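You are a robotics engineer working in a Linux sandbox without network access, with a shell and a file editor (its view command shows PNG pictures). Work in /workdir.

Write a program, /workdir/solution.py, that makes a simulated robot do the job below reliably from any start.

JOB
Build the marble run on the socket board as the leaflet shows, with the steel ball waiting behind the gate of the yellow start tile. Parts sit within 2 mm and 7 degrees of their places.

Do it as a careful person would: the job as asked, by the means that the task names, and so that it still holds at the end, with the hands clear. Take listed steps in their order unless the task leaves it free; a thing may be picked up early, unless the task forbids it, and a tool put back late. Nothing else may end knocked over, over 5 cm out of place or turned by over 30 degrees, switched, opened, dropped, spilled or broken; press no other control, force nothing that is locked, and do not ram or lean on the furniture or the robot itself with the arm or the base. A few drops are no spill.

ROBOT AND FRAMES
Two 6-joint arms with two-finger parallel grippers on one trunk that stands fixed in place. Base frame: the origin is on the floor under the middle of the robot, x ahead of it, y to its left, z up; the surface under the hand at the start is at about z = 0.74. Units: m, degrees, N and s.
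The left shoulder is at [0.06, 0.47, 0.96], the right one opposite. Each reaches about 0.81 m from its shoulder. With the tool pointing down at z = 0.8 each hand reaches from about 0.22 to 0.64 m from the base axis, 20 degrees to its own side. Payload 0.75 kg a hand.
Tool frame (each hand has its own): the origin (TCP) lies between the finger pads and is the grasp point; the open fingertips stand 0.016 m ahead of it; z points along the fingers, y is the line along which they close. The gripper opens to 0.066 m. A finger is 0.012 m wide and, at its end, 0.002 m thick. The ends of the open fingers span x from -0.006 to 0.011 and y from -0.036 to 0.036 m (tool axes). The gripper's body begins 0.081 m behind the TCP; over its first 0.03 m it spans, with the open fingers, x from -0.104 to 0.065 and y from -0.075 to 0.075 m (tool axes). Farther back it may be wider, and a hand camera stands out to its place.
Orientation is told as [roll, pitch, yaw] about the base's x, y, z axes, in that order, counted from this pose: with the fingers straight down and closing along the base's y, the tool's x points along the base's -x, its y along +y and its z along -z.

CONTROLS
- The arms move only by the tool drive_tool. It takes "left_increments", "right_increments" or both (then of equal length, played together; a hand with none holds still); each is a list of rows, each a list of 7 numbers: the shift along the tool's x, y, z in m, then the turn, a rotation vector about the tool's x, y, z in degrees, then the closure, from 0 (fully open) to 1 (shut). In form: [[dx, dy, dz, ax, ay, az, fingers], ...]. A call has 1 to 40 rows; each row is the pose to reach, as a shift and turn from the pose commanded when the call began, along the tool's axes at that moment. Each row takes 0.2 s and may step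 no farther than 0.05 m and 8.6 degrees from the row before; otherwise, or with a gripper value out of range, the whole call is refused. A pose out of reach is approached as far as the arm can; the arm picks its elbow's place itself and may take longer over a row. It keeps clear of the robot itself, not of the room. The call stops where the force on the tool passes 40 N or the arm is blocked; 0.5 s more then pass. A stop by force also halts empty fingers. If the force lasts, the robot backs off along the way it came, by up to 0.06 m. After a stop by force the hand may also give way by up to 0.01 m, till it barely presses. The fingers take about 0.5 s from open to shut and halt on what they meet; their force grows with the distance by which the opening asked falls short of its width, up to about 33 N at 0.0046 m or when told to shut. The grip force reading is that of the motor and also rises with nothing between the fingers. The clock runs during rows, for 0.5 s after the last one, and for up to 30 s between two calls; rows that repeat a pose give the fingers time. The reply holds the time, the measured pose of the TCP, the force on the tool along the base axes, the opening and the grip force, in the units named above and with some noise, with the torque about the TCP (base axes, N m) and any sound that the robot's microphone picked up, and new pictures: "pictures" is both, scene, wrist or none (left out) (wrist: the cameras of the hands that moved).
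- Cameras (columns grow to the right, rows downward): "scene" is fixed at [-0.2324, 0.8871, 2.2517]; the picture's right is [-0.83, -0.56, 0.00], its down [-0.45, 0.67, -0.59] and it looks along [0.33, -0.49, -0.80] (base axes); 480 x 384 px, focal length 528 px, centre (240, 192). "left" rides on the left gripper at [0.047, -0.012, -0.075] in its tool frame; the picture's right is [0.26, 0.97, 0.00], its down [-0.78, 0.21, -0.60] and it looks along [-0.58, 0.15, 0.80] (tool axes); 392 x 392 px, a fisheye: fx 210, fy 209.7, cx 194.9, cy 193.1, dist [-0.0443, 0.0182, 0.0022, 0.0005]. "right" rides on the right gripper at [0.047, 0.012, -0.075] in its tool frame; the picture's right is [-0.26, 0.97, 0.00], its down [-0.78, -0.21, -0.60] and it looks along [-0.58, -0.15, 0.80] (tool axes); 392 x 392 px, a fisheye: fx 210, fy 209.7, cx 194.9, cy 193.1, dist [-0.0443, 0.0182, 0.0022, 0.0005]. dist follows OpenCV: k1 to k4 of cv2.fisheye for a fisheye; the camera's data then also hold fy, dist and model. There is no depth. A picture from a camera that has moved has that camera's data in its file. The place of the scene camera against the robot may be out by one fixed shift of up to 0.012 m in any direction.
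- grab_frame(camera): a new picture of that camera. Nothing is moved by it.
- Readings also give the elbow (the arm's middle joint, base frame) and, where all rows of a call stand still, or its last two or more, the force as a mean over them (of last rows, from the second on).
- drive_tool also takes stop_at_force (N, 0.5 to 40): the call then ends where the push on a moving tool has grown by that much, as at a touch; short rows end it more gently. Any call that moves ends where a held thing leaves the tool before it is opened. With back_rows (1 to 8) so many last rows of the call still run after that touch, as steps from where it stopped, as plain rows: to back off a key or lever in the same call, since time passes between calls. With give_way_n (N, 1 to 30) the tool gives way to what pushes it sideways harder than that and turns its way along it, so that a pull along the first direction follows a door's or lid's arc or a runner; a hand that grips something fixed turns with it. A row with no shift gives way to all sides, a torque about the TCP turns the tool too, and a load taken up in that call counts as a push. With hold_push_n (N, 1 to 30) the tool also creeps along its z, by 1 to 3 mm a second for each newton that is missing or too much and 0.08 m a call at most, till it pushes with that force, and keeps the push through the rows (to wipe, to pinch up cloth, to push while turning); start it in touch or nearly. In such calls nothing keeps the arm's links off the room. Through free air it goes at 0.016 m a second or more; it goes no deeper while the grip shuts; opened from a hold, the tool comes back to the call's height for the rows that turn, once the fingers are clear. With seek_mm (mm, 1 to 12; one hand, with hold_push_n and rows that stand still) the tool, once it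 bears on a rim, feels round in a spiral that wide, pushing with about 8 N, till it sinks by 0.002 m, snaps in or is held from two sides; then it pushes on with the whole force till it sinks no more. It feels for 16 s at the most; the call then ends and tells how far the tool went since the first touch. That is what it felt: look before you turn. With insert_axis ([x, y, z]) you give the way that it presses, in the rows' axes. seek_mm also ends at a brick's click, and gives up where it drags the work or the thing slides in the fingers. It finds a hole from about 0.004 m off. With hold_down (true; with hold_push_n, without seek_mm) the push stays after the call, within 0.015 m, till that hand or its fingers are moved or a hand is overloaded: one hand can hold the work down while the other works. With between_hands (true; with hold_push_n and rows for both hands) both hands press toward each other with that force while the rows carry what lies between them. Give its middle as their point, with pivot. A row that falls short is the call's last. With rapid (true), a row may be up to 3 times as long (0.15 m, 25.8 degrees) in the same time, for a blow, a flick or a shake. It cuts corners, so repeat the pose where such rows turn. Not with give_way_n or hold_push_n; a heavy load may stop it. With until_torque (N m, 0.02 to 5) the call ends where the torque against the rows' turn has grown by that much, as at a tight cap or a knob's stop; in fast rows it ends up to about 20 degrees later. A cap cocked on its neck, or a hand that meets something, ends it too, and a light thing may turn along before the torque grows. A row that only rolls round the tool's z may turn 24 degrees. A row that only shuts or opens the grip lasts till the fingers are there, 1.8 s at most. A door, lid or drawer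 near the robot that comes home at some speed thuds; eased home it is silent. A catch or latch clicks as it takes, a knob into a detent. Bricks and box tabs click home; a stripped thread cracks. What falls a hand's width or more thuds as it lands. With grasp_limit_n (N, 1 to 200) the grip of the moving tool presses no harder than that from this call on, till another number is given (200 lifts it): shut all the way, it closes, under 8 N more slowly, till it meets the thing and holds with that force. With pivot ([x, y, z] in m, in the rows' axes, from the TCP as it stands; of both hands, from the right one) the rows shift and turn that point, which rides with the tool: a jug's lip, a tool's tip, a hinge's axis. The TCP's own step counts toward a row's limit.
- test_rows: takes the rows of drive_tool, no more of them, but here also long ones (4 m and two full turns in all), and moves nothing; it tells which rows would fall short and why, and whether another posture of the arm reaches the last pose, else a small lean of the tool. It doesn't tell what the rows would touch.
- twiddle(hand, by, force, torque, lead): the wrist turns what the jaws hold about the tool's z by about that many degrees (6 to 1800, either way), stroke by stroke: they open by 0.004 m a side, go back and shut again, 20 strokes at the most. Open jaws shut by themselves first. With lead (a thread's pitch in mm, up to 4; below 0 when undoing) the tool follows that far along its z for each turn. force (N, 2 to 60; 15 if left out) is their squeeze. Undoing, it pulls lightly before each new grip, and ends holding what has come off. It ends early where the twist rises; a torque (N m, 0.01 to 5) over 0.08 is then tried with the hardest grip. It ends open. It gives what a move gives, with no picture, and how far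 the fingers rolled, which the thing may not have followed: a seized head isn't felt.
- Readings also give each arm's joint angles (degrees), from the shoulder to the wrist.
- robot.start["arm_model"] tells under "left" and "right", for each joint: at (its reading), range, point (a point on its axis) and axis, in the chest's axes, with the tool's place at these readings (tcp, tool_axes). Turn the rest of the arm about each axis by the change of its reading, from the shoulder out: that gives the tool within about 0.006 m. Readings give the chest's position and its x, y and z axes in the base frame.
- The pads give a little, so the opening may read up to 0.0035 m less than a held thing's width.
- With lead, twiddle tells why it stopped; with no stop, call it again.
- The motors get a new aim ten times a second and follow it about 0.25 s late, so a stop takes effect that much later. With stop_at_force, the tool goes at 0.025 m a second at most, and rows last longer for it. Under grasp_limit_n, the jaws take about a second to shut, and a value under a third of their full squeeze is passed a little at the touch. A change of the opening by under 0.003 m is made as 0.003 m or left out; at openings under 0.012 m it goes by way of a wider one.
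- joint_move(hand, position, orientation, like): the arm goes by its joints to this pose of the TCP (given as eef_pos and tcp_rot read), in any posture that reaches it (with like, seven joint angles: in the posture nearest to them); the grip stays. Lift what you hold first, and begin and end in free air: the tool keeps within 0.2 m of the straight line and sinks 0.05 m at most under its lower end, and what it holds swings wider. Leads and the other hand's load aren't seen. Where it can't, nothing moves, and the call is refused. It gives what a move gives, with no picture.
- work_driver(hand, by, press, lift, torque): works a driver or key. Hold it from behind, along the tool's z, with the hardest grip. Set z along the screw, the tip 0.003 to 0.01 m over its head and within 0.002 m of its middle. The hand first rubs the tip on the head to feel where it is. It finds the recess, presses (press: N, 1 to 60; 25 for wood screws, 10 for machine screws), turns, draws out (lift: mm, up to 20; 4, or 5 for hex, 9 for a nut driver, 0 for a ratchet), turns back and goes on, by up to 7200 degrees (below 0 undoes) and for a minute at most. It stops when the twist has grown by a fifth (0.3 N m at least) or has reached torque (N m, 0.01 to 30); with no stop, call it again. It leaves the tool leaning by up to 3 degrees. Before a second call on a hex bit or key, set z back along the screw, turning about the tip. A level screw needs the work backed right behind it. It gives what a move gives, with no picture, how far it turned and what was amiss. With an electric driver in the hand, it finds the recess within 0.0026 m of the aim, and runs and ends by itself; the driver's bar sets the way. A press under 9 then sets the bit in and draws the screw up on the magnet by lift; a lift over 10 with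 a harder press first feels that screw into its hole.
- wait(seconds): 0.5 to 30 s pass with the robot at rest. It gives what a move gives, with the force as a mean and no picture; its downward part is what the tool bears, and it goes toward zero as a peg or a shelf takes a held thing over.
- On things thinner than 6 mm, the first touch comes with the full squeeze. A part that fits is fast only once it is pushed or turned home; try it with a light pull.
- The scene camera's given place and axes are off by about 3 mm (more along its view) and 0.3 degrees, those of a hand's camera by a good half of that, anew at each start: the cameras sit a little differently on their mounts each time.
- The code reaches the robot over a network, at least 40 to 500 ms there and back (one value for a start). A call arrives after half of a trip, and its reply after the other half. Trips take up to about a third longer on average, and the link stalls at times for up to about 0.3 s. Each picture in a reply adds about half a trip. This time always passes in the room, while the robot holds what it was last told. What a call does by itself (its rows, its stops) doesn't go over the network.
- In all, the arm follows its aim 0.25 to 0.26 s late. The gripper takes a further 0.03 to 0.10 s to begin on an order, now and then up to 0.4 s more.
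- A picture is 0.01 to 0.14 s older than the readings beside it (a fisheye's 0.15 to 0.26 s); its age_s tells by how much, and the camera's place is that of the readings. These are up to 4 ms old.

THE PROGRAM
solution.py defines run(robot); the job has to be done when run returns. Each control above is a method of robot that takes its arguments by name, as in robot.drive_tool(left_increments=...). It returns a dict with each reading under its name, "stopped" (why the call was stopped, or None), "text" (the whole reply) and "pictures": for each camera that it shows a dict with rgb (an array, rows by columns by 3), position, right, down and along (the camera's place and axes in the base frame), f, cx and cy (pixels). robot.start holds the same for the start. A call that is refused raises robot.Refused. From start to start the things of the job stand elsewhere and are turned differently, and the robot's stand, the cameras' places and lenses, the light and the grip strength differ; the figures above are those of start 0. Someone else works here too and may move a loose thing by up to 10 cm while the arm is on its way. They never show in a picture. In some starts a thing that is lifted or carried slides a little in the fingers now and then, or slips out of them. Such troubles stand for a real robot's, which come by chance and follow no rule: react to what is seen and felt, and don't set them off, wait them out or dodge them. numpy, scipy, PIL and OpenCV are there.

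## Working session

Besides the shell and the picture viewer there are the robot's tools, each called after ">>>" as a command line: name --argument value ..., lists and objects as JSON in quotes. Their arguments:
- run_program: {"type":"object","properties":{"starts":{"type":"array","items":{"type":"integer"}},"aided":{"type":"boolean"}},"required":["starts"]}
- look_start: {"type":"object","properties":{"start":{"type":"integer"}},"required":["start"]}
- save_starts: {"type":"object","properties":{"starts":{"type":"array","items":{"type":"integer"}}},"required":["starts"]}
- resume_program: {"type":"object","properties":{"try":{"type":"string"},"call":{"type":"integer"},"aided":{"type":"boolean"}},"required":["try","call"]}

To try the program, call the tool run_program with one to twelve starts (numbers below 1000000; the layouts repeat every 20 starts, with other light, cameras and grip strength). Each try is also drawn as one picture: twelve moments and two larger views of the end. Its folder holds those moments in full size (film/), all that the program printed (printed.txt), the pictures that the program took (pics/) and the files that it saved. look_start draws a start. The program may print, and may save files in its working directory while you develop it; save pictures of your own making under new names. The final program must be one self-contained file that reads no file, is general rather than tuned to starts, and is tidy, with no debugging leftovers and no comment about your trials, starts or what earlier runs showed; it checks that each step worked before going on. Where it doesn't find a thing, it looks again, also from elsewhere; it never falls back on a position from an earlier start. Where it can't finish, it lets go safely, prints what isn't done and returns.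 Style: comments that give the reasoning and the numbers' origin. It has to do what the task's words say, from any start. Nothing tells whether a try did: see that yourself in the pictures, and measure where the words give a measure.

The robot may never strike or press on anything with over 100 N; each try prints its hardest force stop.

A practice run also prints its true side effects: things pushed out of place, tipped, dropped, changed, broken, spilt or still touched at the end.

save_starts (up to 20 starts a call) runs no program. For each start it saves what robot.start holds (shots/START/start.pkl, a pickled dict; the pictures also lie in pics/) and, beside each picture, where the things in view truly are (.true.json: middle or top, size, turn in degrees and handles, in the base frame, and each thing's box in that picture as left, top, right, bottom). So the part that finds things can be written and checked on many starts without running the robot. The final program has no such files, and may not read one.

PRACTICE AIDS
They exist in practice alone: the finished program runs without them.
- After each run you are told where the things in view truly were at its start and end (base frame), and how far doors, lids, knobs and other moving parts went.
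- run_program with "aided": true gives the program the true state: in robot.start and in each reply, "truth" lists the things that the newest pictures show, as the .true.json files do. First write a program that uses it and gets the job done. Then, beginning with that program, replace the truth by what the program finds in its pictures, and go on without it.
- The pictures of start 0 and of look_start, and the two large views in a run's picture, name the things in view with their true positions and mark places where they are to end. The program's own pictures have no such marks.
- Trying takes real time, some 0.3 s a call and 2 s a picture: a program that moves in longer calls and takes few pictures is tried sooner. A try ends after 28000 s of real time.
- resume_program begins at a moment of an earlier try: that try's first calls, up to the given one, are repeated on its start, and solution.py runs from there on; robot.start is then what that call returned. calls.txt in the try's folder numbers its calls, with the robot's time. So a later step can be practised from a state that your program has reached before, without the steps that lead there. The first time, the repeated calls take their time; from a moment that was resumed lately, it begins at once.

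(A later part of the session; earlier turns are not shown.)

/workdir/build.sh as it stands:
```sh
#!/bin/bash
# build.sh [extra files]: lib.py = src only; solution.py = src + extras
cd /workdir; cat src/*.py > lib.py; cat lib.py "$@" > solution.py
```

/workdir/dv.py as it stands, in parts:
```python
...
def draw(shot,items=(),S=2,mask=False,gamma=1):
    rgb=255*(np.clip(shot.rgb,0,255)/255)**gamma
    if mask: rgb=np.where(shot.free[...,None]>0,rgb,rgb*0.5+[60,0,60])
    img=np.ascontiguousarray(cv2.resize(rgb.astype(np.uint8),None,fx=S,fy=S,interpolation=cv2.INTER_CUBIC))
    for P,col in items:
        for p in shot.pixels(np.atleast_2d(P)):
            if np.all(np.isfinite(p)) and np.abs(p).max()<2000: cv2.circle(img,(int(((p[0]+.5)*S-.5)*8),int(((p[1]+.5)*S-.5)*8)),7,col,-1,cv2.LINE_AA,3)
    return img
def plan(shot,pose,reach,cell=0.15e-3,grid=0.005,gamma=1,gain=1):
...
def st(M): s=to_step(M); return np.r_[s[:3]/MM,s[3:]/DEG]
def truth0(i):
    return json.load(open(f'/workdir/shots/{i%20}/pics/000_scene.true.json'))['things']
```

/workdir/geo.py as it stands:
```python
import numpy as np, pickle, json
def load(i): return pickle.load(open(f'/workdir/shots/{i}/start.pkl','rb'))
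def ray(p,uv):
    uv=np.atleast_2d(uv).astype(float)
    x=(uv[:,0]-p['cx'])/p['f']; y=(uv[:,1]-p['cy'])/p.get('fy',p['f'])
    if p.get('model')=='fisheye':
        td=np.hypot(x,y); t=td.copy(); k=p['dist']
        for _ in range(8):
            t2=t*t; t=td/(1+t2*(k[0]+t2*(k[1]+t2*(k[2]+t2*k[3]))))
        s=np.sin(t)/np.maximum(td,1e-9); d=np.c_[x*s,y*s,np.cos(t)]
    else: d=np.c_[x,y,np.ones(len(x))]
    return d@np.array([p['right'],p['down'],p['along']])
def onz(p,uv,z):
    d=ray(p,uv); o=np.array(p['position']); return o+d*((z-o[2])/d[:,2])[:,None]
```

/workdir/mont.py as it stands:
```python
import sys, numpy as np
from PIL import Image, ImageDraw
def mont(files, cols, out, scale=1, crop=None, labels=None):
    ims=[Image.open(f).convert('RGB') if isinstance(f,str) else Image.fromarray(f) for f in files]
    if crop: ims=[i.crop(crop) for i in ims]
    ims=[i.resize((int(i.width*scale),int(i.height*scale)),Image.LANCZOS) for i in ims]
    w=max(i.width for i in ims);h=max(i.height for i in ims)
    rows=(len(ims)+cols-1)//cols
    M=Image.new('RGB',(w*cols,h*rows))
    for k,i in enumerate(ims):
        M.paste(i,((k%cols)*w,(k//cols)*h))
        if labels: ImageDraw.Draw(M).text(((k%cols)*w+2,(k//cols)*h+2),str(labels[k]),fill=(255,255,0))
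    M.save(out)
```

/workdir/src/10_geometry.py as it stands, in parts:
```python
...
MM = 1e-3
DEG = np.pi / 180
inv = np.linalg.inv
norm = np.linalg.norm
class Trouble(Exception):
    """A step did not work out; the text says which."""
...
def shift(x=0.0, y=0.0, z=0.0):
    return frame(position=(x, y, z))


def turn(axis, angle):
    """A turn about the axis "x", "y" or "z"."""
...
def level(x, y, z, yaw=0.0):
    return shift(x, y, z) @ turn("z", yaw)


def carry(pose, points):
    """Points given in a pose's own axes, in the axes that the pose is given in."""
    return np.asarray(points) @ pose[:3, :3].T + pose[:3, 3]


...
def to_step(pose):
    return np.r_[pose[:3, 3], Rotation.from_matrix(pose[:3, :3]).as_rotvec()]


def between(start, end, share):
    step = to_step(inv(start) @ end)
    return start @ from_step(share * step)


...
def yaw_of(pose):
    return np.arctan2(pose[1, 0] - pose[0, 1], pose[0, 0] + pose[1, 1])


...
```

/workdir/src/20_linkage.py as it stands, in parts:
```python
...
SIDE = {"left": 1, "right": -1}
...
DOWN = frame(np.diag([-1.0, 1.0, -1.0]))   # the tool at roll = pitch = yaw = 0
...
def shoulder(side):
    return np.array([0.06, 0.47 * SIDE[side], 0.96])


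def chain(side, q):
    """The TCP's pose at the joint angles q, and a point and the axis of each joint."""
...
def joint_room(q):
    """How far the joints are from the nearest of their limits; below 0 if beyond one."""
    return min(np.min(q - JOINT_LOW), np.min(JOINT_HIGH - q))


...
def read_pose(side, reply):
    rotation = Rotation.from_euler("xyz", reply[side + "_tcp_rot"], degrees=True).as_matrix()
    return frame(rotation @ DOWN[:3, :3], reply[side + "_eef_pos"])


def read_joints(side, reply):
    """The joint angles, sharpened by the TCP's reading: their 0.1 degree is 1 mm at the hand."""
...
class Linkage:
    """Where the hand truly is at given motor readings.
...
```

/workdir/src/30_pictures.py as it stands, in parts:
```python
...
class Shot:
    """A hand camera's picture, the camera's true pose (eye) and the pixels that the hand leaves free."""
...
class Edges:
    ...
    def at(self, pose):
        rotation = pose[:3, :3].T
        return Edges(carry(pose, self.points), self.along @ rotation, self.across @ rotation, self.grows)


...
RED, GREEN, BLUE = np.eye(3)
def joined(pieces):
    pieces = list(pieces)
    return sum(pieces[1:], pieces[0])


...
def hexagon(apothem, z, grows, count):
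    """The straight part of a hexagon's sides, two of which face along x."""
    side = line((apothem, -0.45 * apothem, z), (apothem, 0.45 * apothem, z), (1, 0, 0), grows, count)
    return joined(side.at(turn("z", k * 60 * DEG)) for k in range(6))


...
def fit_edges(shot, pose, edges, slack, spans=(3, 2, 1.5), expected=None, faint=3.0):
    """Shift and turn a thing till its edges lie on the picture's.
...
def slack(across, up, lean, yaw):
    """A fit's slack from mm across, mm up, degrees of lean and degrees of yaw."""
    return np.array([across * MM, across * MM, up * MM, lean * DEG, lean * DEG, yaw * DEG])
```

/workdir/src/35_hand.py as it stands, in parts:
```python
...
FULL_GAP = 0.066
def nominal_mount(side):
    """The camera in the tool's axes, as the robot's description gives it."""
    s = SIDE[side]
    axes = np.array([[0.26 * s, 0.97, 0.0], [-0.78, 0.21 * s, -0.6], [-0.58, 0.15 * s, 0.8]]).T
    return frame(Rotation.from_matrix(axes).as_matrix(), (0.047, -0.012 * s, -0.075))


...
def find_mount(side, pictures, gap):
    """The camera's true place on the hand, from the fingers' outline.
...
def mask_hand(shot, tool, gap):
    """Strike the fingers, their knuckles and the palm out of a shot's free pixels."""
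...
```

View /workdir/v/a.png

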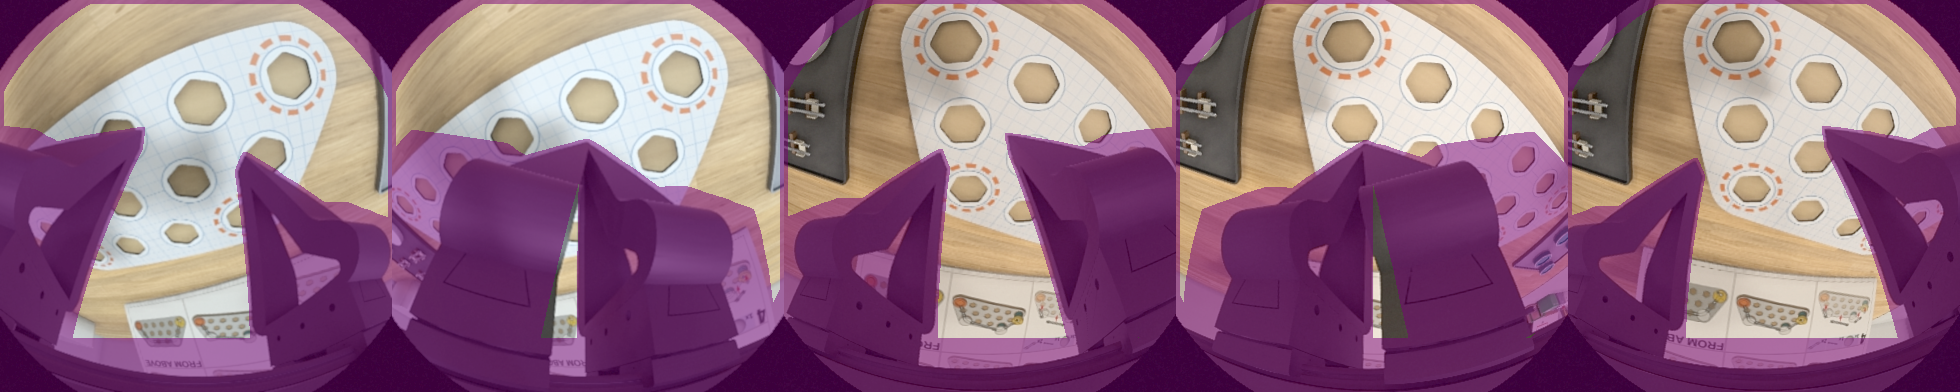

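```bash
cd /workdir && cat > src/40_board.py <<'EOF'
# --------------------------------------------------------------------------
# The board, which also serves to calibrate the arms
# --------------------------------------------------------------------------

TABLE_Z = 0.74
BOARD_HEIGHT = 0.016
PITCH = 0.060
ROW = PITCH * np.sqrt(3) / 2

# Board axes: the origin on its top in the middle, x along the rows, y from the row of six to the row of four.
SOCKETS = np.array([(x * PITCH, y * ROW, 0) for y, count in ((-1, 6), (0, 5), (1, 4))
                    for x in np.arange(count) - (count - 1) / 2])
CORNERS = SOCKETS[[0, 11, 14, 5]]
BOARD_MARGIN = 0.0357   # from a corner socket's middle to the rounded outline

# The white print has much more blue in it than the tan sockets or the wooden table.
SOCKET_EDGES = joined(hexagon(15 * MM, 0, BLUE, 5).at(shift(*socket)) for socket in SOCKETS)


def board_stencil(cell, yaw):
    """A filter that answers to the board's pattern: dark sockets in a white field, and no white around it."""
    ticks = np.arange(-round(0.23 / cell), round(0.23 / cell) + 1) * cell
    x, y = np.meshgrid(ticks, ticks)
    points = carry(turn("z", -yaw), np.dstack([x, y, 0 * x]))
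    distance = norm(points[:, :, None] - SOCKETS, axis=-1).min(-1)
    zones = (distance < 0.014, (distance > 0.019) & (distance < 0.032), (distance > 0.042) & (distance < 0.062))
    return np.float32(sum(w * zone / zone.sum() for w, zone in zip((-0.7, 1.0, -0.3), zones)))


def search_board(shot, height):
    """The board's pose, from nothing but its height; None if it isn't in the picture."""
    cell = 0.005
    ahead = shot.eye[:3, 3] + 0.1 * shot.eye[:3, 2]
    colours, shown, points = shot.plan(shift(ahead[0], ahead[1], height), 0.5, cell)
    if not shown.any():
        return None
    dark, light = np.percentile(colours[shown][:, 2], [40, 96])
    white = np.float32(np.where(shown, np.clip((colours[..., 2] - dark) / (light - dark + 1), 0, 1) - 0.5, 0))
    guesses = []
    for yaw in np.arange(0, 360, 5) * DEG:
        answer = cv2.filter2D(white, -1, board_stencil(cell, yaw), borderType=cv2.BORDER_CONSTANT)
        for _ in range(2):
            row, column = np.unravel_index(np.argmax(answer), answer.shape)
            guesses.append((answer[row, column], level(*points[row, column], yaw)))
            cv2.circle(answer, (int(column), int(row)), 8, -1.0, -1)
    # A guess that is one socket out, or turned round, also answers well; the true one explains the most edges.
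    guesses.sort(key=lambda guess: -guess[0])
    fits = [fit_edges(shot, pose, SOCKET_EDGES, slack(30, 15, 5, 5), (8, 6, 4, 3, 2, 1.5)) for _, pose in guesses[:8]]
    best = max(fits, key=lambda fit: 2 * fit.matched - fit.shown)
    return best if best.matched > max(150, 0.8 * best.shown) else None


class Calibration:
    """Both arms' faults and the board's place, fitted to the pictures that show the board."""

    Sighting = namedtuple("Sighting", "side q board_in_tool weight place")

    def __init__(self):
        self.linkage = {side: Linkage(side) for side in SIDE}
        self.places = []     # x, y and yaw of the board; one more each time that it is found moved
        self.height = TABLE_Z + BOARD_HEIGHT
        self.sightings = []

    @property
    def board(self):
        x, y, yaw = self.places[-1]
        return level(x, y, self.height, yaw)

    def add(self, side, q, fit, moved=False):
        if moved or not self.places:
            self.places.append(np.r_[fit.pose[:2, 3], yaw_of(fit.pose)])
        tool = self.linkage[side].tool(q)
        # Beside the picture's own doubt, the readings leave 0.2 mm and 0.05 degrees open at the hand.
        lever = inv(fit.pose) @ tool
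        spread = np.eye(6)
        spread[:3, 3:] = np.cross(lever[:3, 3], np.eye(3)).T
        doubt = inv(fit.information + 1e-3 * np.eye(6)) + spread @ np.diag(slack(0.2, 0.2, 0.05, 0.05) ** 2) @ spread.T
        self.sightings.append(self.Sighting(side, q, inv(lever), np.linalg.cholesky(inv(doubt)).T, len(self.places) - 1))

    @staticmethod
    def misses(sighting, values):
        x, y, yaw, height = values[16:]
        board = Linkage(sighting.side, values[:16]).tool(sighting.q) @ sighting.board_in_tool
        return sighting.weight @ to_step(inv(board) @ level(x, y, height, yaw))

    def solve(self, rounds=2):
        values = np.r_[self.linkage["left"].faults, self.linkage["right"].faults, self.height, np.ravel(self.places)]
        usual = np.r_[np.zeros(32), TABLE_Z + BOARD_HEIGHT, np.ravel(self.places)]
        prior = 1 / np.r_[Linkage.SPREAD, Linkage.SPREAD, 2 * MM, np.ones(3 * len(self.places))] ** 2
        for _ in range(rounds):
            normal, pull = np.diag(prior), prior * (usual - values)
            for sighting in self.sightings:
                first = 16 * list(SIDE).index(sighting.side)
                own = np.r_[first:first + 16, 33 + 3 * sighting.place + np.arange(3), 32]
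                miss = self.misses(sighting, values[own])
                rows = np.array([miss - self.misses(sighting, values[own] + 1e-6 * e) for e in np.eye(20)]).T * 1e6
                normal[np.ix_(own, own)] += rows.T @ rows
                pull[own] += rows.T @ miss
            values = values + np.linalg.solve(normal, pull)
        self.linkage = {side: Linkage(side, values[16 * k:16 * k + 16]) for k, side in enumerate(SIDE)}
        self.height, self.places = values[32], list(values[33:].reshape(-1, 3))


EOF
cat > src/50_arm.py <<'EOF'
# --------------------------------------------------------------------------
# Moving an arm
# --------------------------------------------------------------------------

# A joint moves only once its command leads it by STICK beyond SAG; with the
# command at SAG it rests.  (Measured as command less reading, going both ways.)
SAG = np.array([0, -1.3, -0.25, 0, -0.1, 0]) * DEG
STICK = np.array([0.25, 1.05, 0.5, 0.4, 0.35, 0.4]) * DEG


def tool_pose(position, heading, tilt=0.0, roll=0.0):
    """The tool with its camera behind it as seen along heading, and its fingers tilted that way."""
    return level(*position, heading) @ turn("x", roll) @ turn("y", -tilt) @ DOWN


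def bearing(side, position):
    offset = np.asarray(position)[:2] - shoulder(side)[:2]
    return np.arctan2(offset[1], offset[0])


class Arm:
    """One arm, moved in true poses and with its joints' friction allowed for."""

    def __init__(self, robot, side, calibration):
        self.robot, self.side, self.calibration = robot, side, calibration
        self.mount = nominal_mount(side)
        self.closure = 0.0
        self.picture = robot.start["pictures"].get(side)
        self.read(robot.start)
        self.command = read_pose(side, robot.start)   # rows count from it

    @property
    def linkage(self):
        return self.calibration.linkage[self.side]

    @property
    def tool(self):
        return self.linkage.tool(self.q)

    def read(self, reply):
        self.q = read_joints(self.side, reply)
        self.gap = reply[self.side + "_finger_gap"]

    def can_reach(self, pose):
        return joint_room(self.linkage.solve(pose)) >= 0

    def swing(self, q):
        """Go by joint_move, which also sets the command anew; only for free air."""
        self.command = chain(self.side, q + SAG)[0]
        angles = Rotation.from_matrix((self.command @ DOWN)[:3, :3]).as_euler("xyz", degrees=True)
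        try:
            self.read(self.robot.joint_move(hand=self.side, position=self.command[:3, 3].tolist(),
                                            orientation=angles.tolist()))
        except self.robot.Refused as refusal:
            raise Trouble(f"the {self.side} arm refused a move: {refusal}") from refusal

    def play(self, commands):
        """Send joint commands, one a row; steps that are too long for a row are split."""
        poses, last = [], self.command
        for q in commands:
            pose = chain(self.side, q)[0]
            step = to_step(inv(last) @ pose)
            parts = 1 + int(max(norm(step[:3]) / 0.049, norm(step[3:]) / (8.5 * DEG)))
            poses += [between(last, pose, (k + 1) / parts) for k in range(parts)]
            last = pose
        for first in range(0, len(poses), 40):
            batch = poses[first:first + 40]
            steps = [to_step(inv(self.command) @ pose) for pose in batch]
            rows = [np.r_[step[:3], step[3:] / DEG, self.closure].tolist() for step in steps]
            reply = self.robot.drive_tool(**{self.side + "_increments": rows})
            self.read(reply)
            self.command = batch[-1]
            if reply["stopped"] or "out of reach" in reply["text"]:
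                self.swing(self.q)
                raise Trouble(f"the {self.side} arm was stopped: {reply['stopped'] or 'out of reach'}")

    def follow(self, path):
        """Go through joint readings, one a row, each joint's command leading it by its friction."""
        commands, lead, last = [], np.zeros(6), self.q
        for q in path:
            lead = np.clip(lead + (q - last) / (0.15 * DEG), -1, 1)
            commands.append(q + SAG + lead * STICK)
            last = q
        self.play(commands + [commands[-1], last + SAG])

    def straight(self, start, end, speed):
        step = to_step(inv(start) @ end)
        rows = 1 + int(max(norm(step[:3]) / (0.2 * speed), norm(step[3:]) / (7 * DEG)))
        return [self.linkage.solve(between(start, end, (k + 1) / rows)) for k in range(rows)]

    def move(self, *poses, speed=0.15):
        """Go in straight lines through true poses."""
        self.follow([q for a, b in zip((self.tool,) + poses, poses) for q in self.straight(a, b, speed)])

    def sweep(self, start, end):
        """The way between two poses by the joints, at a height that changes evenly."""
        q0, q1 = self.linkage.solve(start), self.linkage.solve(end)
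        rows = 1 + int(max(norm((end - start)[:3, 3]) / 0.04, np.abs(q1 - q0).max() / (7 * DEG)))
        path = []
        for share in np.arange(1, rows + 1) / rows:
            q = q0 + share * (q1 - q0)
            pose = self.linkage.tool(q)
            pose[2, 3] = start[2, 3] + share * (end[2, 3] - start[2, 3])
            lifted = self.linkage.solve(pose)
            path.append(lifted if joint_room(lifted) > -3 * DEG else q)
        return path

    def set_gap(self, gap):
        """Open or shut the fingers while the arm rests."""
        self.closure = float(np.clip(1 - gap / FULL_GAP, 0, 1))
        self.play([self.q + SAG] * 2)

    def shot(self):
        """The latest picture, with the camera's pose as now calibrated."""
        shot = Shot(self.picture, self.tool @ self.mount)
        mask_hand(shot, self.tool, self.gap)
        return shot

    def look(self):
        self.picture = self.robot.grab_frame(camera=self.side)["pictures"][self.side]
        return self.shot()


EOF
./build.sh; python3 - <<'EOF'
from dv import *
from geo import load
import time
ims=[]
for i in range(20):
    s=load(i); b=truth0(i)[0]; out=[]
    for h in SIDE:
        t=time.time(); q=read_joints(h,s); tool=Linkage(h).tool(q); sh=Shot(s['pictures'][h],tool@nominal_mount(h)); mask_hand(sh,tool,0.066)
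        f=search_board(sh,0.756)
        out.append(None if f is None else (f.matched,f.shown,st(inv(level(*b['centre'][:2],0.756,b['yaw']*DEG))@f.pose).round(0)))
        if i<3: ims.append(draw(sh,[(carry(f.pose,SOCKET_EDGES.points),(255,0,0))] if f else [],S=1,mask=True))
    print(i,*out,'%.1f'%(time.time()-t))
mont(ims,6,'v/a.png')
EOF
```

```text
0 (295, 303, array([ 7.,  0.,  2.,  0., -1.,  0.])) (167, 168, array([ 0.,  2.,  2., -0.,  1., -2.])) 0.6
1 (206, 206, array([-5., 10.,  2.,  2.,  1.,  0.])) None 0.7
2 None (200, 241, array([55., -7.,  4., -2.,  2., -0.])) 0.6
3 (296, 296, array([-19.,  13., -14.,   1.,   4.,   1.])) None 0.6
4 (304, 304, array([28., -2., 12.,  0., -5.,  0.])) (195, 195, array([-9., -7.,  6., -0.,  2.,  0.])) 0.6
5 (383, 383, array([13.,  3.,  2.,  1., -1., -2.])) (326, 326, array([-10.,  16.,   9.,   1.,   2.,  -3.])) 0.7
6 (265, 265, array([-4., -1.,  1., -1., -0., -1.])) None 0.7
7 (287, 290, array([  4., -10.,  -3.,  -2.,  -2.,   1.])) (189, 192, array([20., -2., -5., -3.,  1., -5.])) 0.6
8 (313, 315, array([ 10., -12.,  -2.,  -0.,  -0.,  -5.])) (213, 213, array([19., -7., -5., -2., -1., -2.])) 0.6
9 (281, 281, array([-1., 17.,  6.,  3.,  2., -2.])) (351, 352, array([ 0.,  3.,  1., -3.,  3., -8.])) 0.6
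10 (284, 287, array([-15.,  -6.,  -7.,  -2.,   1.,   2.])) (265, 266, array([  6., -22., -16.,  -1.,  -3.,   6.])) 0.7
11 (339, 344, array([-2.,  3., -0.,  2.,  2., -4.])) (307, 307, array([-0., -1.,  5., -2.,  2., -4.])) 0.7
12 (361, 361, array([12., -5.,  2., -0., -1., -1.])) (376, 376, array([ 16.,   3., -16.,   3.,  -4.,   5.])) 0.6
13 (356, 356, array([ 18., -13.,   5.,  -2.,  -3.,  -2.])) (367, 381, array([ -3., -15.,   0.,  -0.,  -0.,   4.])) 0.6
14 (303, 304, array([-36.,  11.,  -9.,  -1.,   2.,   5.])) None 0.5
15 (352, 362, array([ -3., -13.,  -3.,  -2.,  -0.,  -1.])) (243, 303, array([ 35.,  70.,   2.,   0.,   0., 116.])) 0.6
16 (358, 358, array([ 15., -14.,   4.,  -2.,  -3.,  -0.])) (164, 164, array([ 1., -5., -3., -2.,  1., -1.])) 0.6
17 (300, 300, array([17.,  2.,  5.,  1., -1., -1.])) None 0.6
18 (361, 362, array([-6.,  5., -5.,  0.,  2., -3.])) (286, 286, array([-3., -9., -3., -1., -0.,  2.])) 0.6
19 (285, 286, array([-9.,  9., -1.,  0.,  0.,  3.])) (271, 271, array([ 7., -2., -4.,  0., -1.,  2.])) 0.6
```

View /workdir/v/a.png

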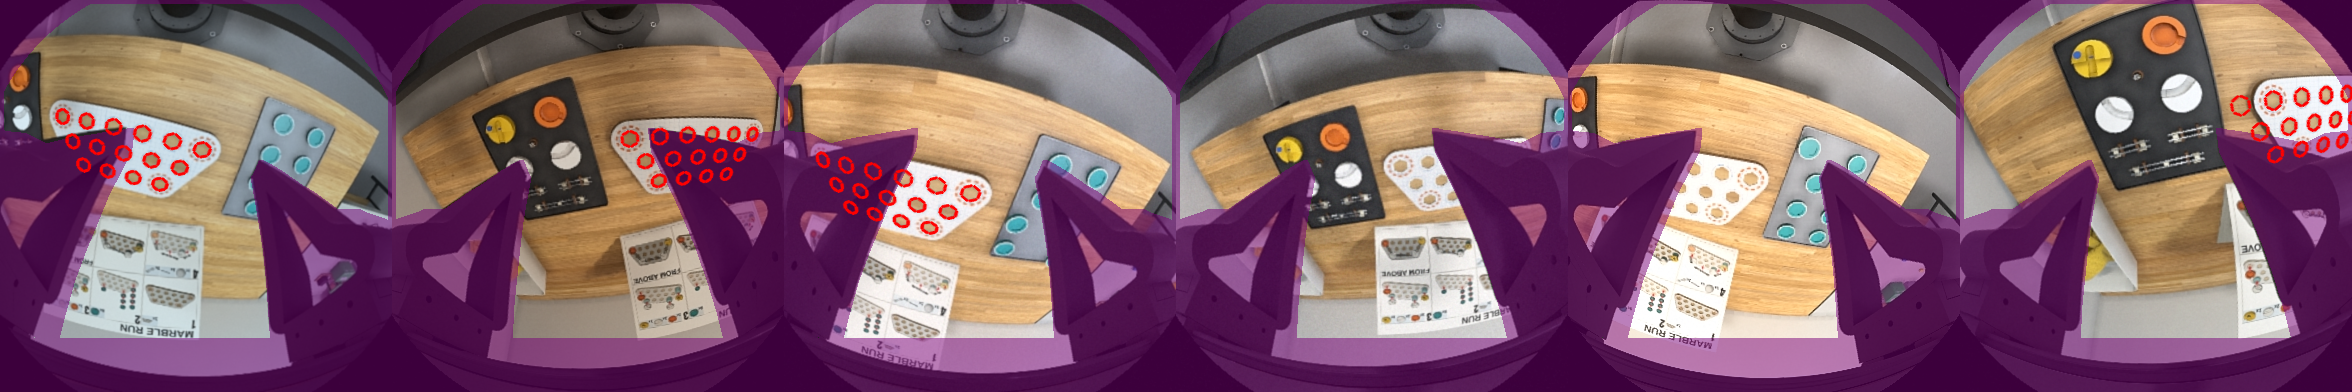

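```bash
cd /workdir && sed -i 's/best.matched > max(150, 0.8 \* best.shown)/best.matched > max(270, 0.92 * best.shown)/' src/40_board.py && cat > dev.py <<'EOF'
# ---- development harness
import pickle, time, traceback
LOG=[]; SHOTS=[]; TAG=['']
class Logged:
    def __init__(s,r): s.r=r; s.start=r.start; s.Refused=r.Refused; s.clock=0; s.truth={}; s.n=0
    def __getattr__(s,name):
        def f(**k):
            o=getattr(s.r,name)(**k); s.n+=1; s.clock=o.get('clock',s.clock)
            LOG.append((s.n,name,TAG[0],k,{a:b for a,b in o.items() if a not in('pictures','text')}))
            return o
        return f
_look=Arm.look
def look(self):
    shot=_look(self); p=self.picture
    SHOTS.append(dict(n=self.robot.n,tag=TAG[0],side=self.side,q=self.q.copy(),gap=self.gap,tool=self.tool,mount=self.mount,board=self.calibration.board if self.calibration.places else None,
        pic={k:v for k,v in p.items() if k!='rgb'},png=cv2.imencode('.png',np.asarray(p['rgb']))[1].tobytes()))
    return shot
Arm.look=look
MOVES=[]
_follow=Arm.follow
def follow(self,path):
    q0=self.q.copy(); _follow(self,path); MOVES.append((self.side,q0,np.array(path),self.q.copy()))
Arm.follow=follow
EXTRA={}
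def dump(cal=None):
    pickle.dump(dict(log=LOG,shots=SHOTS,moves=MOVES,extra=EXTRA,cal=None if cal is None else dict(faults={s:cal.linkage[s].faults for s in SIDE},board=cal.board if cal.places else None,sightings=[tuple(x) for x in cal.sightings])),open('log.pkl','wb'))
def st(M): s=to_step(M); return np.r_[s[:3]/MM,s[3:]/DEG]
np.set_printoptions(precision=1,suppress=True,linewidth=200)
def things(robot):
    t=robot.start['truth']; t=t['things'] if isinstance(t,dict) else t
    return t
EOF
cat > src/60_cell.py <<'EOF'
# --------------------------------------------------------------------------
# The two arms at the table
# --------------------------------------------------------------------------

class Cell:
    """The two arms and what they know about the board."""

    def __init__(self, robot):
        self.calibration = Calibration()
        self.arms = {side: Arm(robot, side, self.calibration) for side in SIDE}

    @property
    def board(self):
        return self.calibration.board

    def park(self, arm):
        spot = shoulder(arm.side) + (0.28, -0.06 * SIDE[arm.side], 0.0)
        arm.swing(arm.linkage.solve(tool_pose(spot, bearing(arm.side, spot))))

    def reachable_view(self, arm, spot, twist, tilt, roll=0.0):
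        """A tool pose at the spot, twisted from the arm's bearing; drawn back where that is out of reach."""
        spot = np.array(spot, float)
        heading = bearing(arm.side, spot)
        for _ in range(40):
            pose = tool_pose(spot, heading + twist, tilt, roll)
            if joint_room(arm.linkage.solve(pose)) > 3 * DEG:
                return pose
            spot[:2] -= 0.01 * np.array([np.cos(heading), np.sin(heading)])
        raise Trouble(f"the {arm.side} arm finds no pose to look from")

    def overview_board(self, arm):
        """Find the board from high up, trying several poses."""
        s = SIDE[arm.side]
        for x, y, z, tilt in ((0.42, 0.08, 0.96, 22), (0.36, 0.1, 1.0, 10), (0.46, 0.2, 0.98, 25), (0.38, -0.02, 1.0, 30)):
            arm.swing(arm.linkage.solve(tool_pose((x, s * y, z), -s * 15 * DEG, tilt * DEG)))
            fit = search_board(arm.look(), self.calibration.height)
            if fit:
                return fit
        raise Trouble("the socket board was not found")

    def calibrate(self, arm):
        """Look at the board from postures like those of the work, the first of them well above it."""
        fit = self.overview_board(arm)
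        mount = find_mount(arm.side, [arm.picture, arm.robot.start["pictures"][arm.side]], arm.gap)
        fit = fit._replace(pose=arm.tool @ mount @ inv(arm.tool @ arm.mount) @ fit.pose)
        arm.mount = mount
        self.calibration.add(arm.side, arm.q, fit)
        self.calibration.solve(3)
        s = SIDE[arm.side]
        middle = self.board[:3, 3]
        for forward, out, up, twist, tilt, roll in (
                (0.0, 0.08, 0.12, 20, 15, 0), (-0.01, 0.12, 0.06, -50, 0, 0), (-0.02, 0.1, 0.05, 70, 0, 0),
                (0.0, 0.03, 0.05, 0, 33, 0), (0.03, 0.09, 0.04, 30, 15, -15), (-0.12, 0.2, 0.09, 0, 25, 0),
                (-0.03, 0.13, 0.06, 130, 0, 0), (-0.04, 0.14, 0.03, 0, 0, 0), (0.02, 0.06, 0.05, -30, 25, 15),
                (-0.16, 0.24, 0.06, 0, 10, 0)):
            pose = self.reachable_view(arm, middle + (forward, s * out, up), s * twist * DEG, tilt * DEG, s * roll * DEG)
            arm.follow(arm.sweep(arm.tool, pose))
            fit = fit_edges(arm.look(), self.board, SOCKET_EDGES, slack(10, 10, 3, 3), (10, 7, 5, 3, 2, 1.5))
            print(arm.side[0], fit.matched, fit.shown, st(inv(arm.tool) @ self.board @ inv(fit.pose) @ arm.tool))
            if fit.matched > max(60, 0.8 * fit.shown):
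                self.calibration.add(arm.side, arm.q, fit)
                self.calibration.solve()


EOF
cat > x3.py <<'EOF'
def run(robot):
    robot=Logged(robot); c=Cell(robot); L,R=c.arms['left'],c.arms['right']
    try:
        c.park(R); TAG[0]='cal'; c.calibrate(L); L.move(shift(z=.1)@L.tool); c.park(L); c.calibrate(R)
        for s in SIDE: print(np.r_[c.calibration.linkage[s].faults[:10]/DEG,c.calibration.linkage[s].faults[10:13]/MM,c.calibration.linkage[s].faults[13:]/DEG],st(inv(nominal_mount(s))@c.arms[s].mount))
        T=things(robot); b=[t for t in T if 'board' in t['name']][0]; EXTRA['truth']=T
        G=c.board@inv(level(*b['centre'][:2],.756,b['yaw']*DEG)); print('board',st(c.board),b['centre'],b['yaw'],robot.clock)
        def visit(a,t,views):
            p=carry(G,[*t['centre'][:2],.757]); TAG[0]=t['name']
            for up,tw,tilt in views:
                a.follow(a.sweep(a.tool,c.reachable_view(a,p+[0,0,up],tw*DEG,tilt*DEG))); a.look()
        R.move(shift(z=.06)@R.tool)
        TAG[0]='survey'
        for a,p in ((R,(.40,-.3,.93)),(R,(.5,-.3,.93))): a.follow(a.sweep(a.tool,tool_pose(p,0,10*DEG))); a.look()
        for t in T:
            if 'tile' in t['name']: visit(R,t,((.045,0,0),(.04,70,20),(.04,-70,20)))
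        for t in T:
            if 'rail' in t['name']: visit(R,t,((.04,(t['yaw']+180)%180-bearing('right',t['centre'])/DEG,0),(.04,0,20)))
        R.move(shift(z=.1)@R.tool); c.park(R)
        TAG[0]='survey'
        for a,p in ((L,(.40,.33,.93)),(L,(.52,.33,.93))): a.follow(a.sweep(a.tool,tool_pose(p,0,10*DEG))); a.look()
        for t in [t for t in T if 'riser' in t['name']][::3]: visit(L,t,((.04,0,0),(.04,20,25)))
    except Exception: traceback.print_exc()
    finally: dump(c.calibration)
EOF
./build.sh dev.py x3.py; python3 -c "
import pickle
o=pickle.load(open('runs/005_start0/log.pkl','rb'))[0][2]; print(type(o['truth']), str(o['truth'])[:300])"
```

```text
<class 'list'> [{'name': 'socket board', 'centre': [0.489, 0.026, 0.748], 'size': [0.371, 0.176, 0.016], 'yaw': -94.0, 'tilt': 0, 'foot_top_z': [0.74, 0.756]}, {'name': 'teal riser', 'centre': [0.352, 0.409, 0.75], 'size': [0.045, 0.045, 0.013], 'yaw': -83.0, 'tilt': 0, 'foot_top_z': [0.744, 0.757]}, {'name': 'tea
```

>>> run_program --starts '[0,21,42,6]' --aided true

```text
start 0: the program ran to its end; ended at 22 s after 13 calls; force stops 0; side effects: none; picture: runs/008_start0/film.png
truly, at the start (base frame, m): socket board middle [0.489, 0.026, 0.748], turned -94.0 degrees; teal riser middle [0.352, 0.409, 0.75], turned -83.0 degrees; teal riser middle [0.352, 0.321, 0.75], turned -101.0 degrees; teal riser middle [0.424, 0.409, 0.75], turned -70.0 degrees; teal riser middle [0.424, 0.321, 0.75], turned -87.0 degrees; teal riser middle [0.496, 0.409, 0.75], turned -106.0 degrees; teal riser middle [0.496, 0.321, 0.75], turned -78.0 degrees; teal riser middle [0.591, 0.423, 0.751], turned -98.0 degrees; teal riser middle [0.565, 0.341, 0.75], turned 95.0 degrees; yellow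 start tile middle [0.347, -0.361, 0.754], turned -13.0 degrees; white bend tile middle [0.436, -0.249, 0.751], turned 77.0 degrees; white bend tile middle [0.445, -0.357, 0.751], turned 12.0 degrees; orange catch tile middle [0.342, -0.253, 0.751], turned -123.0 degrees; short track rail middle [0.504, -0.249, 0.754], turned -88.0 degrees; long track rail middle [0.552, -0.299, 0.754], turned -88.0 degrees; short track rail middle [0.509, -0.353, 0.754], turned -88.0 degrees
truly, at the end (base frame, m): socket board middle [0.489, 0.026, 0.748], turned -94.0 degrees; teal riser middle [0.352, 0.409, 0.75], turned -83.0 degrees; teal riser middle [0.352, 0.321, 0.75], turned -101.0 degrees; teal riser middle [0.424, 0.409, 0.75], turned -70.0 degrees; teal riser middle [0.424, 0.321, 0.75], turned -87.0 degrees; teal riser middle [0.496, 0.409, 0.75], turned -106.0 degrees; teal riser middle [0.496, 0.321, 0.75], turned -78.0 degrees; teal riser middle [0.591, 0.423, 0.751], turned -98.0 degrees; teal riser middle [0.565, 0.341, 0.75], turned 95.0 degrees; yellow start tile middle [0.347, -0.361, 0.754], turned -13.0 degrees; white bend tile middle [0.436, -0.249, 0.751], turned 77.0 degrees; white bend tile middle [0.445, -0.357, 0.751], turned 12.0 degrees; orange catch tile middle [0.342, -0.253, 0.751], turned -123.0 degrees; short track rail middle [0.504, -0.249, 0.754], turned -88.0 degrees; long track rail middle [0.552, -0.299, 0.754], turned -88.0 degrees; short track rail middle [0.509, -0.353, 0.754], turned -88.0 degrees
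l 392 392 [-0.2  0.2 -0.6  0.2 -0.1 -0. ]
l 421 421 [-0.2 -0.1 -0.2  0.2 -0.1 -0.1]
l 200 200 [-0.1  0.2  0.1 -0.1  0.1  0.1]
l 279 279 [ 0.6  0.3 -0.  -0.1  0.   0.1]
l 242 242 [ 0.1  0.2  0.1 -0.   0.   0. ]
Traceback (most recent call last):
  File "solution.py", line 776, in run
    c.park(R); TAG[0]='cal'; c.calibrate(L); L.move(shift(z=.1)@L.tool); c.park(L); c.calibrate(R)
                             ~~~~~~~~~~~^^^
  File "solution.py", line 733, in calibrate
    pose = self.reachable_view(arm, middle + (forward, s * out, up), s * twist * DEG, tilt * DEG, s * roll * DEG)
  File "solution.py", line 706, in reachable_view
    raise Trouble(f"the {arm.side} arm finds no pose to look from")
<run_path>.Trouble: the left arm finds no pose to look from

start 21: the program ran to its end; ended at 194 s after 96 calls; force stops 0; side effects: none; picture: runs/008_start21/film.png
truly, at the start (base frame, m): socket board middle [0.541, -0.012, 0.748], turned -91.0 degrees; teal riser middle [0.402, 0.359, 0.75], turned -83.0 degrees; teal riser middle [0.402, 0.271, 0.75], turned -101.0 degrees; teal riser middle [0.474, 0.359, 0.75], turned -70.0 degrees; teal riser middle [0.474, 0.271, 0.75], turned -87.0 degrees; teal riser middle [0.546, 0.359, 0.75], turned -106.0 degrees; teal riser middle [0.543, 0.243, 0.751], turned -103.0 degrees; teal riser middle [0.641, 0.386, 0.752], turned -174.0 degrees; teal riser middle [0.618, 0.243, 0.751], turned 11.0 degrees; yellow start tile middle [0.398, -0.389, 0.754], turned -13.0 degrees; white bend tile middle [0.489, -0.278, 0.751], turned 77.0 degrees; white bend tile middle [0.496, -0.386, 0.751], turned 12.0 degrees; orange catch tile middle [0.395, -0.281, 0.751], turned -123.0 degrees; short track rail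 middle [0.557, -0.278, 0.754], turned -88.0 degrees; long track rail middle [0.605, -0.329, 0.754], turned -88.0 degrees; short track rail middle [0.56, -0.382, 0.754], turned -88.0 degrees
truly, at the end (base frame, m): socket board middle [0.541, -0.012, 0.748], turned -91.0 degrees; teal riser middle [0.402, 0.359, 0.75], turned -83.0 degrees; teal riser middle [0.402, 0.271, 0.75], turned -101.0 degrees; teal riser middle [0.474, 0.359, 0.75], turned -70.0 degrees; teal riser middle [0.474, 0.271, 0.75], turned -87.0 degrees; teal riser middle [0.546, 0.359, 0.75], turned -106.0 degrees; teal riser middle [0.543, 0.243, 0.751], turned -103.0 degrees; teal riser middle [0.641, 0.386, 0.752], turned -174.0 degrees; teal riser middle [0.618, 0.243, 0.751], turned 11.0 degrees; yellow start tile middle [0.398, -0.389, 0.754], turned -13.0 degrees; white bend tile middle [0.489, -0.278, 0.751], turned 77.0 degrees; white bend tile middle [0.496, -0.386, 0.751], turned 12.0 degrees; orange catch tile middle [0.395, -0.281, 0.751], turned -123.0 degrees; short track rail middle [0.557, -0.278, 0.754], turned -88.0 degrees; long track rail middle [0.605, -0.329, 0.754], turned -88.0 degrees; short track rail middle [0.56, -0.382, 0.754], turned -88.0 degrees
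l 378 378 [ 1.2  2.4  0.2  0.3 -0.   0. ]
l 430 430 [-0.8 -0.5 -0.2  0.1 -0.2 -0.1]
l 163 163 [ 0.2 -0.6  0.6 -0.1  0.3  0.1]
l 286 286 [ 0.4 -0.4 -0.3  0.  -0.1  0. ]
l 240 240 [ 0.2  0.   0.2 -0.1 -0.   0.1]
l 234 234 [ 0.1 -0.7 -0.6  0.   0.1 -0. ]
l 156 156 [ 0.2 -0.1 -0.2 -0.2 -0.1  0.1]
l 181 181 [ 0.2  0.1 -0.2  0.   0.1 -0. ]
l 226 226 [ 0.2 -0.4 -0.1 -0.1 -0.1  0. ]
l 277 277 [ 0.1 -0.4 -0.5  0.   0.1  0. ]
r 399 399 [ 3.  -2.2  3.2  0.1  0.2 -0.1]
r 419 419 [-0.4 -0.5  0.2 -0.2 -0.  -0.1]
r 214 214 [-0.7  0.5 -0.1  0.2 -0.  -0. ]
r 292 292 [ 0.5  0.6 -0.9 -0.3 -0.1  0.1]
r 266 266 [ 0.2 -0.  -0.1  0.   0.  -0. ]
r 215 215 [-0.8  0.1 -0.1 -0.2  0.1 -0. ]
r 163 163 [-0.1  1.3  0.2  0.3  0.3 -0.1]
r 169 169 [-0.1 -0.1 -0.1 -0.   0.1 -0.1]
r 247 247 [ 0.2  0.1  0.1 -0.1 -0.1 -0. ]
r 241 242 [-0.4  0.5 -0.1 -0.1  0.1 -0.1]
[ 0.4 -0.3  0.1 -1.9  0.2  1.4  0.  -0.1 -0.7 -0.1 -0.1 -0.  -0.8  0.  -0.1  0. ] [-0.5 -0.4 -0.1  0.   0.2 -0. ]
[ 0.2 -0.4  0.6 -1.   0.4 -2.2  0.  -0.1  0.1 -0.2  0.1 -0.  -1.3 -0.1 -0.2 -0. ] [ 0.2 -1.  -1.1  0.1  0.1  0.1]
board [540.3 -15.1 757.4  -0.   -0.  -91.1] [0.541, -0.012, 0.748] -91.0 88.0
Traceback (most recent call last):
  File "solution.py", line 794, in run
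    for t in [t for t in T if 'riser' in t['name']][::3]: visit(L,t,((.04,0,0),(.04,20,25)))
                                                          ~~~~~^^^^^^^^^^^^^^^^^^^^^^^^^^^^^
  File "solution.py", line 783, in visit
    a.follow(a.sweep(a.tool,c.reachable_view(a,p+[0,0,up],tw*DEG,tilt*DEG))); a.look()
                            ~~~~~~~~~~~~~~~~^^^^^^^^^^^^^^^^^^^^^^^^^^^^^^
  File "solution.py", line 706, in reachable_view
    raise Trouble(f"the {arm.side} arm finds no pose to look from")
<run_path>.Trouble: the left arm finds no pose to look from

start 42: the program ran to its end; ended at 214 s after 96 calls; force stops 0; side effects: none; picture: runs/008_start42/film.png
truly, at the start (base frame, m): socket board middle [0.556, 0.005, 0.748], turned -87.0 degrees; teal riser middle [0.402, 0.359, 0.75], turned -83.0 degrees; teal riser middle [0.4, 0.243, 0.751], turned 28.0 degrees; teal riser middle [0.474, 0.359, 0.75], turned -70.0 degrees; teal riser middle [0.471, 0.287, 0.75], turned 87.0 degrees; teal riser middle [0.546, 0.359, 0.75], turned -106.0 degrees; teal riser middle [0.546, 0.271, 0.75], turned -78.0 degrees; teal riser middle [0.618, 0.359, 0.75], turned -95.0 degrees; teal riser middle [0.618, 0.271, 0.75], turned -66.0 degrees; yellow start tile middle [0.391, -0.407, 0.754], turned -13.0 degrees; white bend tile middle [0.481, -0.296, 0.751], turned 77.0 degrees; white bend tile middle [0.489, -0.404, 0.751], turned 12.0 degrees; orange catch tile middle [0.388, -0.299, 0.751], turned -123.0 degrees; short track rail middle [0.549, -0.296, 0.754], turned -88.0 degrees; long track rail middle [0.597, -0.346, 0.754], turned -88.0 degrees; short track rail middle [0.553, -0.4, 0.754], turned -88.0 degrees
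truly, at the end (base frame, m): socket board middle [0.556, 0.005, 0.748], turned -87.0 degrees; teal riser middle [0.402, 0.359, 0.75], turned -83.0 degrees; teal riser middle [0.4, 0.243, 0.751], turned 28.0 degrees; teal riser middle [0.474, 0.359, 0.75], turned -70.0 degrees; teal riser middle [0.471, 0.287, 0.75], turned 87.0 degrees; teal riser middle [0.546, 0.359, 0.75], turned -106.0 degrees; teal riser middle [0.546, 0.271, 0.75], turned -78.0 degrees; teal riser middle [0.618, 0.359, 0.75], turned -95.0 degrees; teal riser middle [0.618, 0.271, 0.75], turned -66.0 degrees; yellow start tile middle [0.391, -0.407, 0.754], turned -13.0 degrees; white bend tile middle [0.481, -0.296, 0.751], turned 77.0 degrees; white bend tile middle [0.489, -0.404, 0.751], turned 12.0 degrees; orange catch tile middle [0.388, -0.299, 0.751], turned -123.0 degrees; short track rail middle [0.549, -0.296, 0.754], turned -88.0 degrees; long track rail middle [0.597, -0.346, 0.754], turned -88.0 degrees; short track rail middle [0.553, -0.4, 0.754], turned -88.0 degrees
l 379 379 [1.9 0.8 1.5 0.1 0.2 0.1]
l 424 424 [-0.4  0.2 -0.5 -0.  -0.2 -0. ]
l 167 167 [ 0.3  0.1  0.1 -0.   0.3  0. ]
l 271 271 [ 0.7 -0.5 -0.3  0.1 -0.  -0. ]
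l 252 252 [ 0.3  0.5  0.4 -0.1  0.1  0.1]
l 227 227 [ 1.8 -0.9 -0.5 -0.   0.1 -0.2]
l 161 161 [ 0.1 -0.5 -0.1 -0.1  0.1  0.1]
l 174 174 [ 0.  -0.3 -0.2  0.   0.1 -0. ]
l 240 240 [ 0.4 -0.3 -0.1 -0.1 -0.  -0. ]
l 267 269 [ 0.5 -1.3 -0.8  0.2  0.1 -0.1]
r 379 379 [-3.5  2.8 -4.6  0.  -0.1  0.1]
r 419 419 [-0.  -0.3 -0.8 -0.2 -0.1 -0. ]
r 160 160 [-0.4 -0.1  0.1  0.1  0.2  0. ]
r 303 303 [-0.4 -0.9 -0.3  0.  -0.2  0.3]
r 254 254 [ 0.1 -0.2 -0.1  0.1 -0.1 -0.1]
r 228 228 [ 1.4 -0.2 -1.1 -0.   0.4 -0. ]
r 160 160 [-0.   0.4 -0.2  0.   0.  -0.1]
r 183 183 [-0.1 -0.  -0.4 -0.   0.1 -0.1]
r 205 205 [ 0.6  0.2  0.  -0.2  0.2 -0.1]
r 263 264 [ 0.3  0.4 -0.9  0.1  0.1  0.1]
[ 1.5  0.3 -0.6 -3.   1.5 -0.3 -0.   0.  -1.   0.   0.3 -0.1 -0.7  0.  -0.  -0. ] [-1.4  1.3 -2.2  0.1  0.1  0.1]
[ 1.3  0.5 -0.2 -2.7 -1.8  1.  -0.   0.1 -0.1 -0.7  0.2  0.3 -1.3  0.1 -0.1  0. ] [ 0.2 -1.   2.5  0.1  0.  -0.1]
board [557.5   6.9 756.1   0.    0.  -86.5] [0.556, 0.005, 0.748] -87.0 98.2
Traceback (most recent call last):
  File "solution.py", line 794, in run
    for t in [t for t in T if 'riser' in t['name']][::3]: visit(L,t,((.04,0,0),(.04,20,25)))
                                                          ~~~~~^^^^^^^^^^^^^^^^^^^^^^^^^^^^^
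  File "solution.py", line 783, in visit
    a.follow(a.sweep(a.tool,c.reachable_view(a,p+[0,0,up],tw*DEG,tilt*DEG))); a.look()
                            ~~~~~~~~~~~~~~~~^^^^^^^^^^^^^^^^^^^^^^^^^^^^^^
  File "solution.py", line 706, in reachable_view
    raise Trouble(f"the {arm.side} arm finds no pose to look from")
<run_path>.Trouble: the left arm finds no pose to look from

start 6: the program ran to its end; ended at 14 s after 9 calls; force stops 0; side effects: none; picture: runs/008_start6/film.png
truly, at the start (base frame, m): socket board middle [0.498, 0.093, 0.748], turned 99.0 degrees; teal riser middle [0.352, 0.459, 0.75], turned -83.0 degrees; teal riser middle [0.352, 0.371, 0.75], turned -101.0 degrees; teal riser middle [0.427, 0.445, 0.75], turned -82.0 degrees; teal riser middle [0.424, 0.371, 0.75], turned -87.0 degrees; teal riser middle [0.496, 0.459, 0.75], turned -106.0 degrees; teal riser middle [0.496, 0.371, 0.75], turned -78.0 degrees; teal riser middle [0.572, 0.488, 0.751], turned 134.0 degrees; teal riser middle [0.581, 0.389, 0.75], turned -115.0 degrees; yellow start tile middle [0.366, -0.303, 0.754], turned -16.0 degrees; white bend tile middle [0.462, -0.197, 0.751], turned 74.0 degrees; white bend tile middle [0.458, -0.323, 0.751], turned -165.0 degrees; orange catch tile middle [0.368, -0.195, 0.751], turned -126.0 degrees; short track rail middle [0.53, -0.201, 0.754], turned -91.0 degrees; long track rail middle [0.575, -0.254, 0.754], turned -91.0 degrees; short track rail middle [0.528, -0.305, 0.754], turned -91.0 degrees
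truly, at the end (base frame, m): socket board middle [0.498, 0.093, 0.748], turned 99.0 degrees; teal riser middle [0.352, 0.459, 0.75], turned -83.0 degrees; teal riser middle [0.352, 0.371, 0.75], turned -101.0 degrees; teal riser middle [0.427, 0.445, 0.75], turned -82.0 degrees; teal riser middle [0.424, 0.371, 0.75], turned -87.0 degrees; teal riser middle [0.496, 0.459, 0.75], turned -106.0 degrees; teal riser middle [0.496, 0.371, 0.75], turned -78.0 degrees; teal riser middle [0.572, 0.488, 0.751], turned 134.0 degrees; teal riser middle [0.581, 0.389, 0.75], turned -115.0 degrees; yellow start tile middle [0.366, -0.303, 0.754], turned -16.0 degrees; white bend tile middle [0.462, -0.197, 0.751], turned 74.0 degrees; white bend tile middle [0.458, -0.323, 0.751], turned -165.0 degrees; orange catch tile middle [0.368, -0.195, 0.751], turned -126.0 degrees; short track rail middle [0.53, -0.201, 0.754], turned -91.0 degrees; long track rail middle [0.575, -0.254, 0.754], turned -91.0 degrees; short track rail middle [0.528, -0.305, 0.754], turned -91.0 degrees
l 372 372 [-3.6 -4.4  3.6  0.1 -0.3  0.5]
l 403 403 [ 0.5 -2.3  0.9 -0.3 -0.6 -0.1]
l 214 214 [ 2.5  0.1  0.1  0.8  0.2 -0. ]
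Traceback (most recent call last):
  File "solution.py", line 776, in run
    c.park(R); TAG[0]='cal'; c.calibrate(L); L.move(shift(z=.1)@L.tool); c.park(L); c.calibrate(R)
                             ~~~~~~~~~~~^^^
  File "solution.py", line 733, in calibrate
    pose = self.reachable_view(arm, middle + (forward, s * out, up), s * twist * DEG, tilt * DEG, s * roll * DEG)
  File "solution.py", line 706, in reachable_view
    raise Trouble(f"the {arm.side} arm finds no pose to look from")
<run_path>.Trouble: the left arm finds no pose to look from
```

```bash
cd /workdir && cat >> dv.py <<'EOF'
def load(run):
    D=pickle.load(open(glob.glob(f'/workdir/runs/{run}/log.pkl')[0],'rb')); return D
def mk(e,D=None):
    p={**e['pic'],'rgb':cv2.imdecode(np.frombuffer(e['png'],np.uint8),1)}
    tool=e['tool'] if D is None else Linkage(e['side'],D['cal']['faults'][e['side']]).tool(e['q'])
    s=Shot(p,tool@e['mount']); mask_hand(s,tool,e['gap']); s.tool=tool; s.tag=e['tag']; s.n=e['n']; s.gap=e['gap']; s.side=e['side']; return s
EOF
python3 - <<'EOF'
from dv import *
D=load('008_start21'); S=[mk(e,D) for e in D['shots'] if e['tag'] not in('cal',)]
mont([s.rgb.astype(np.uint8) for s in S[:20]],5,'v/a.png',labels=[(i,s.tag) for i,s in enumerate(S)])
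EOF
```

```text
(no output)
```

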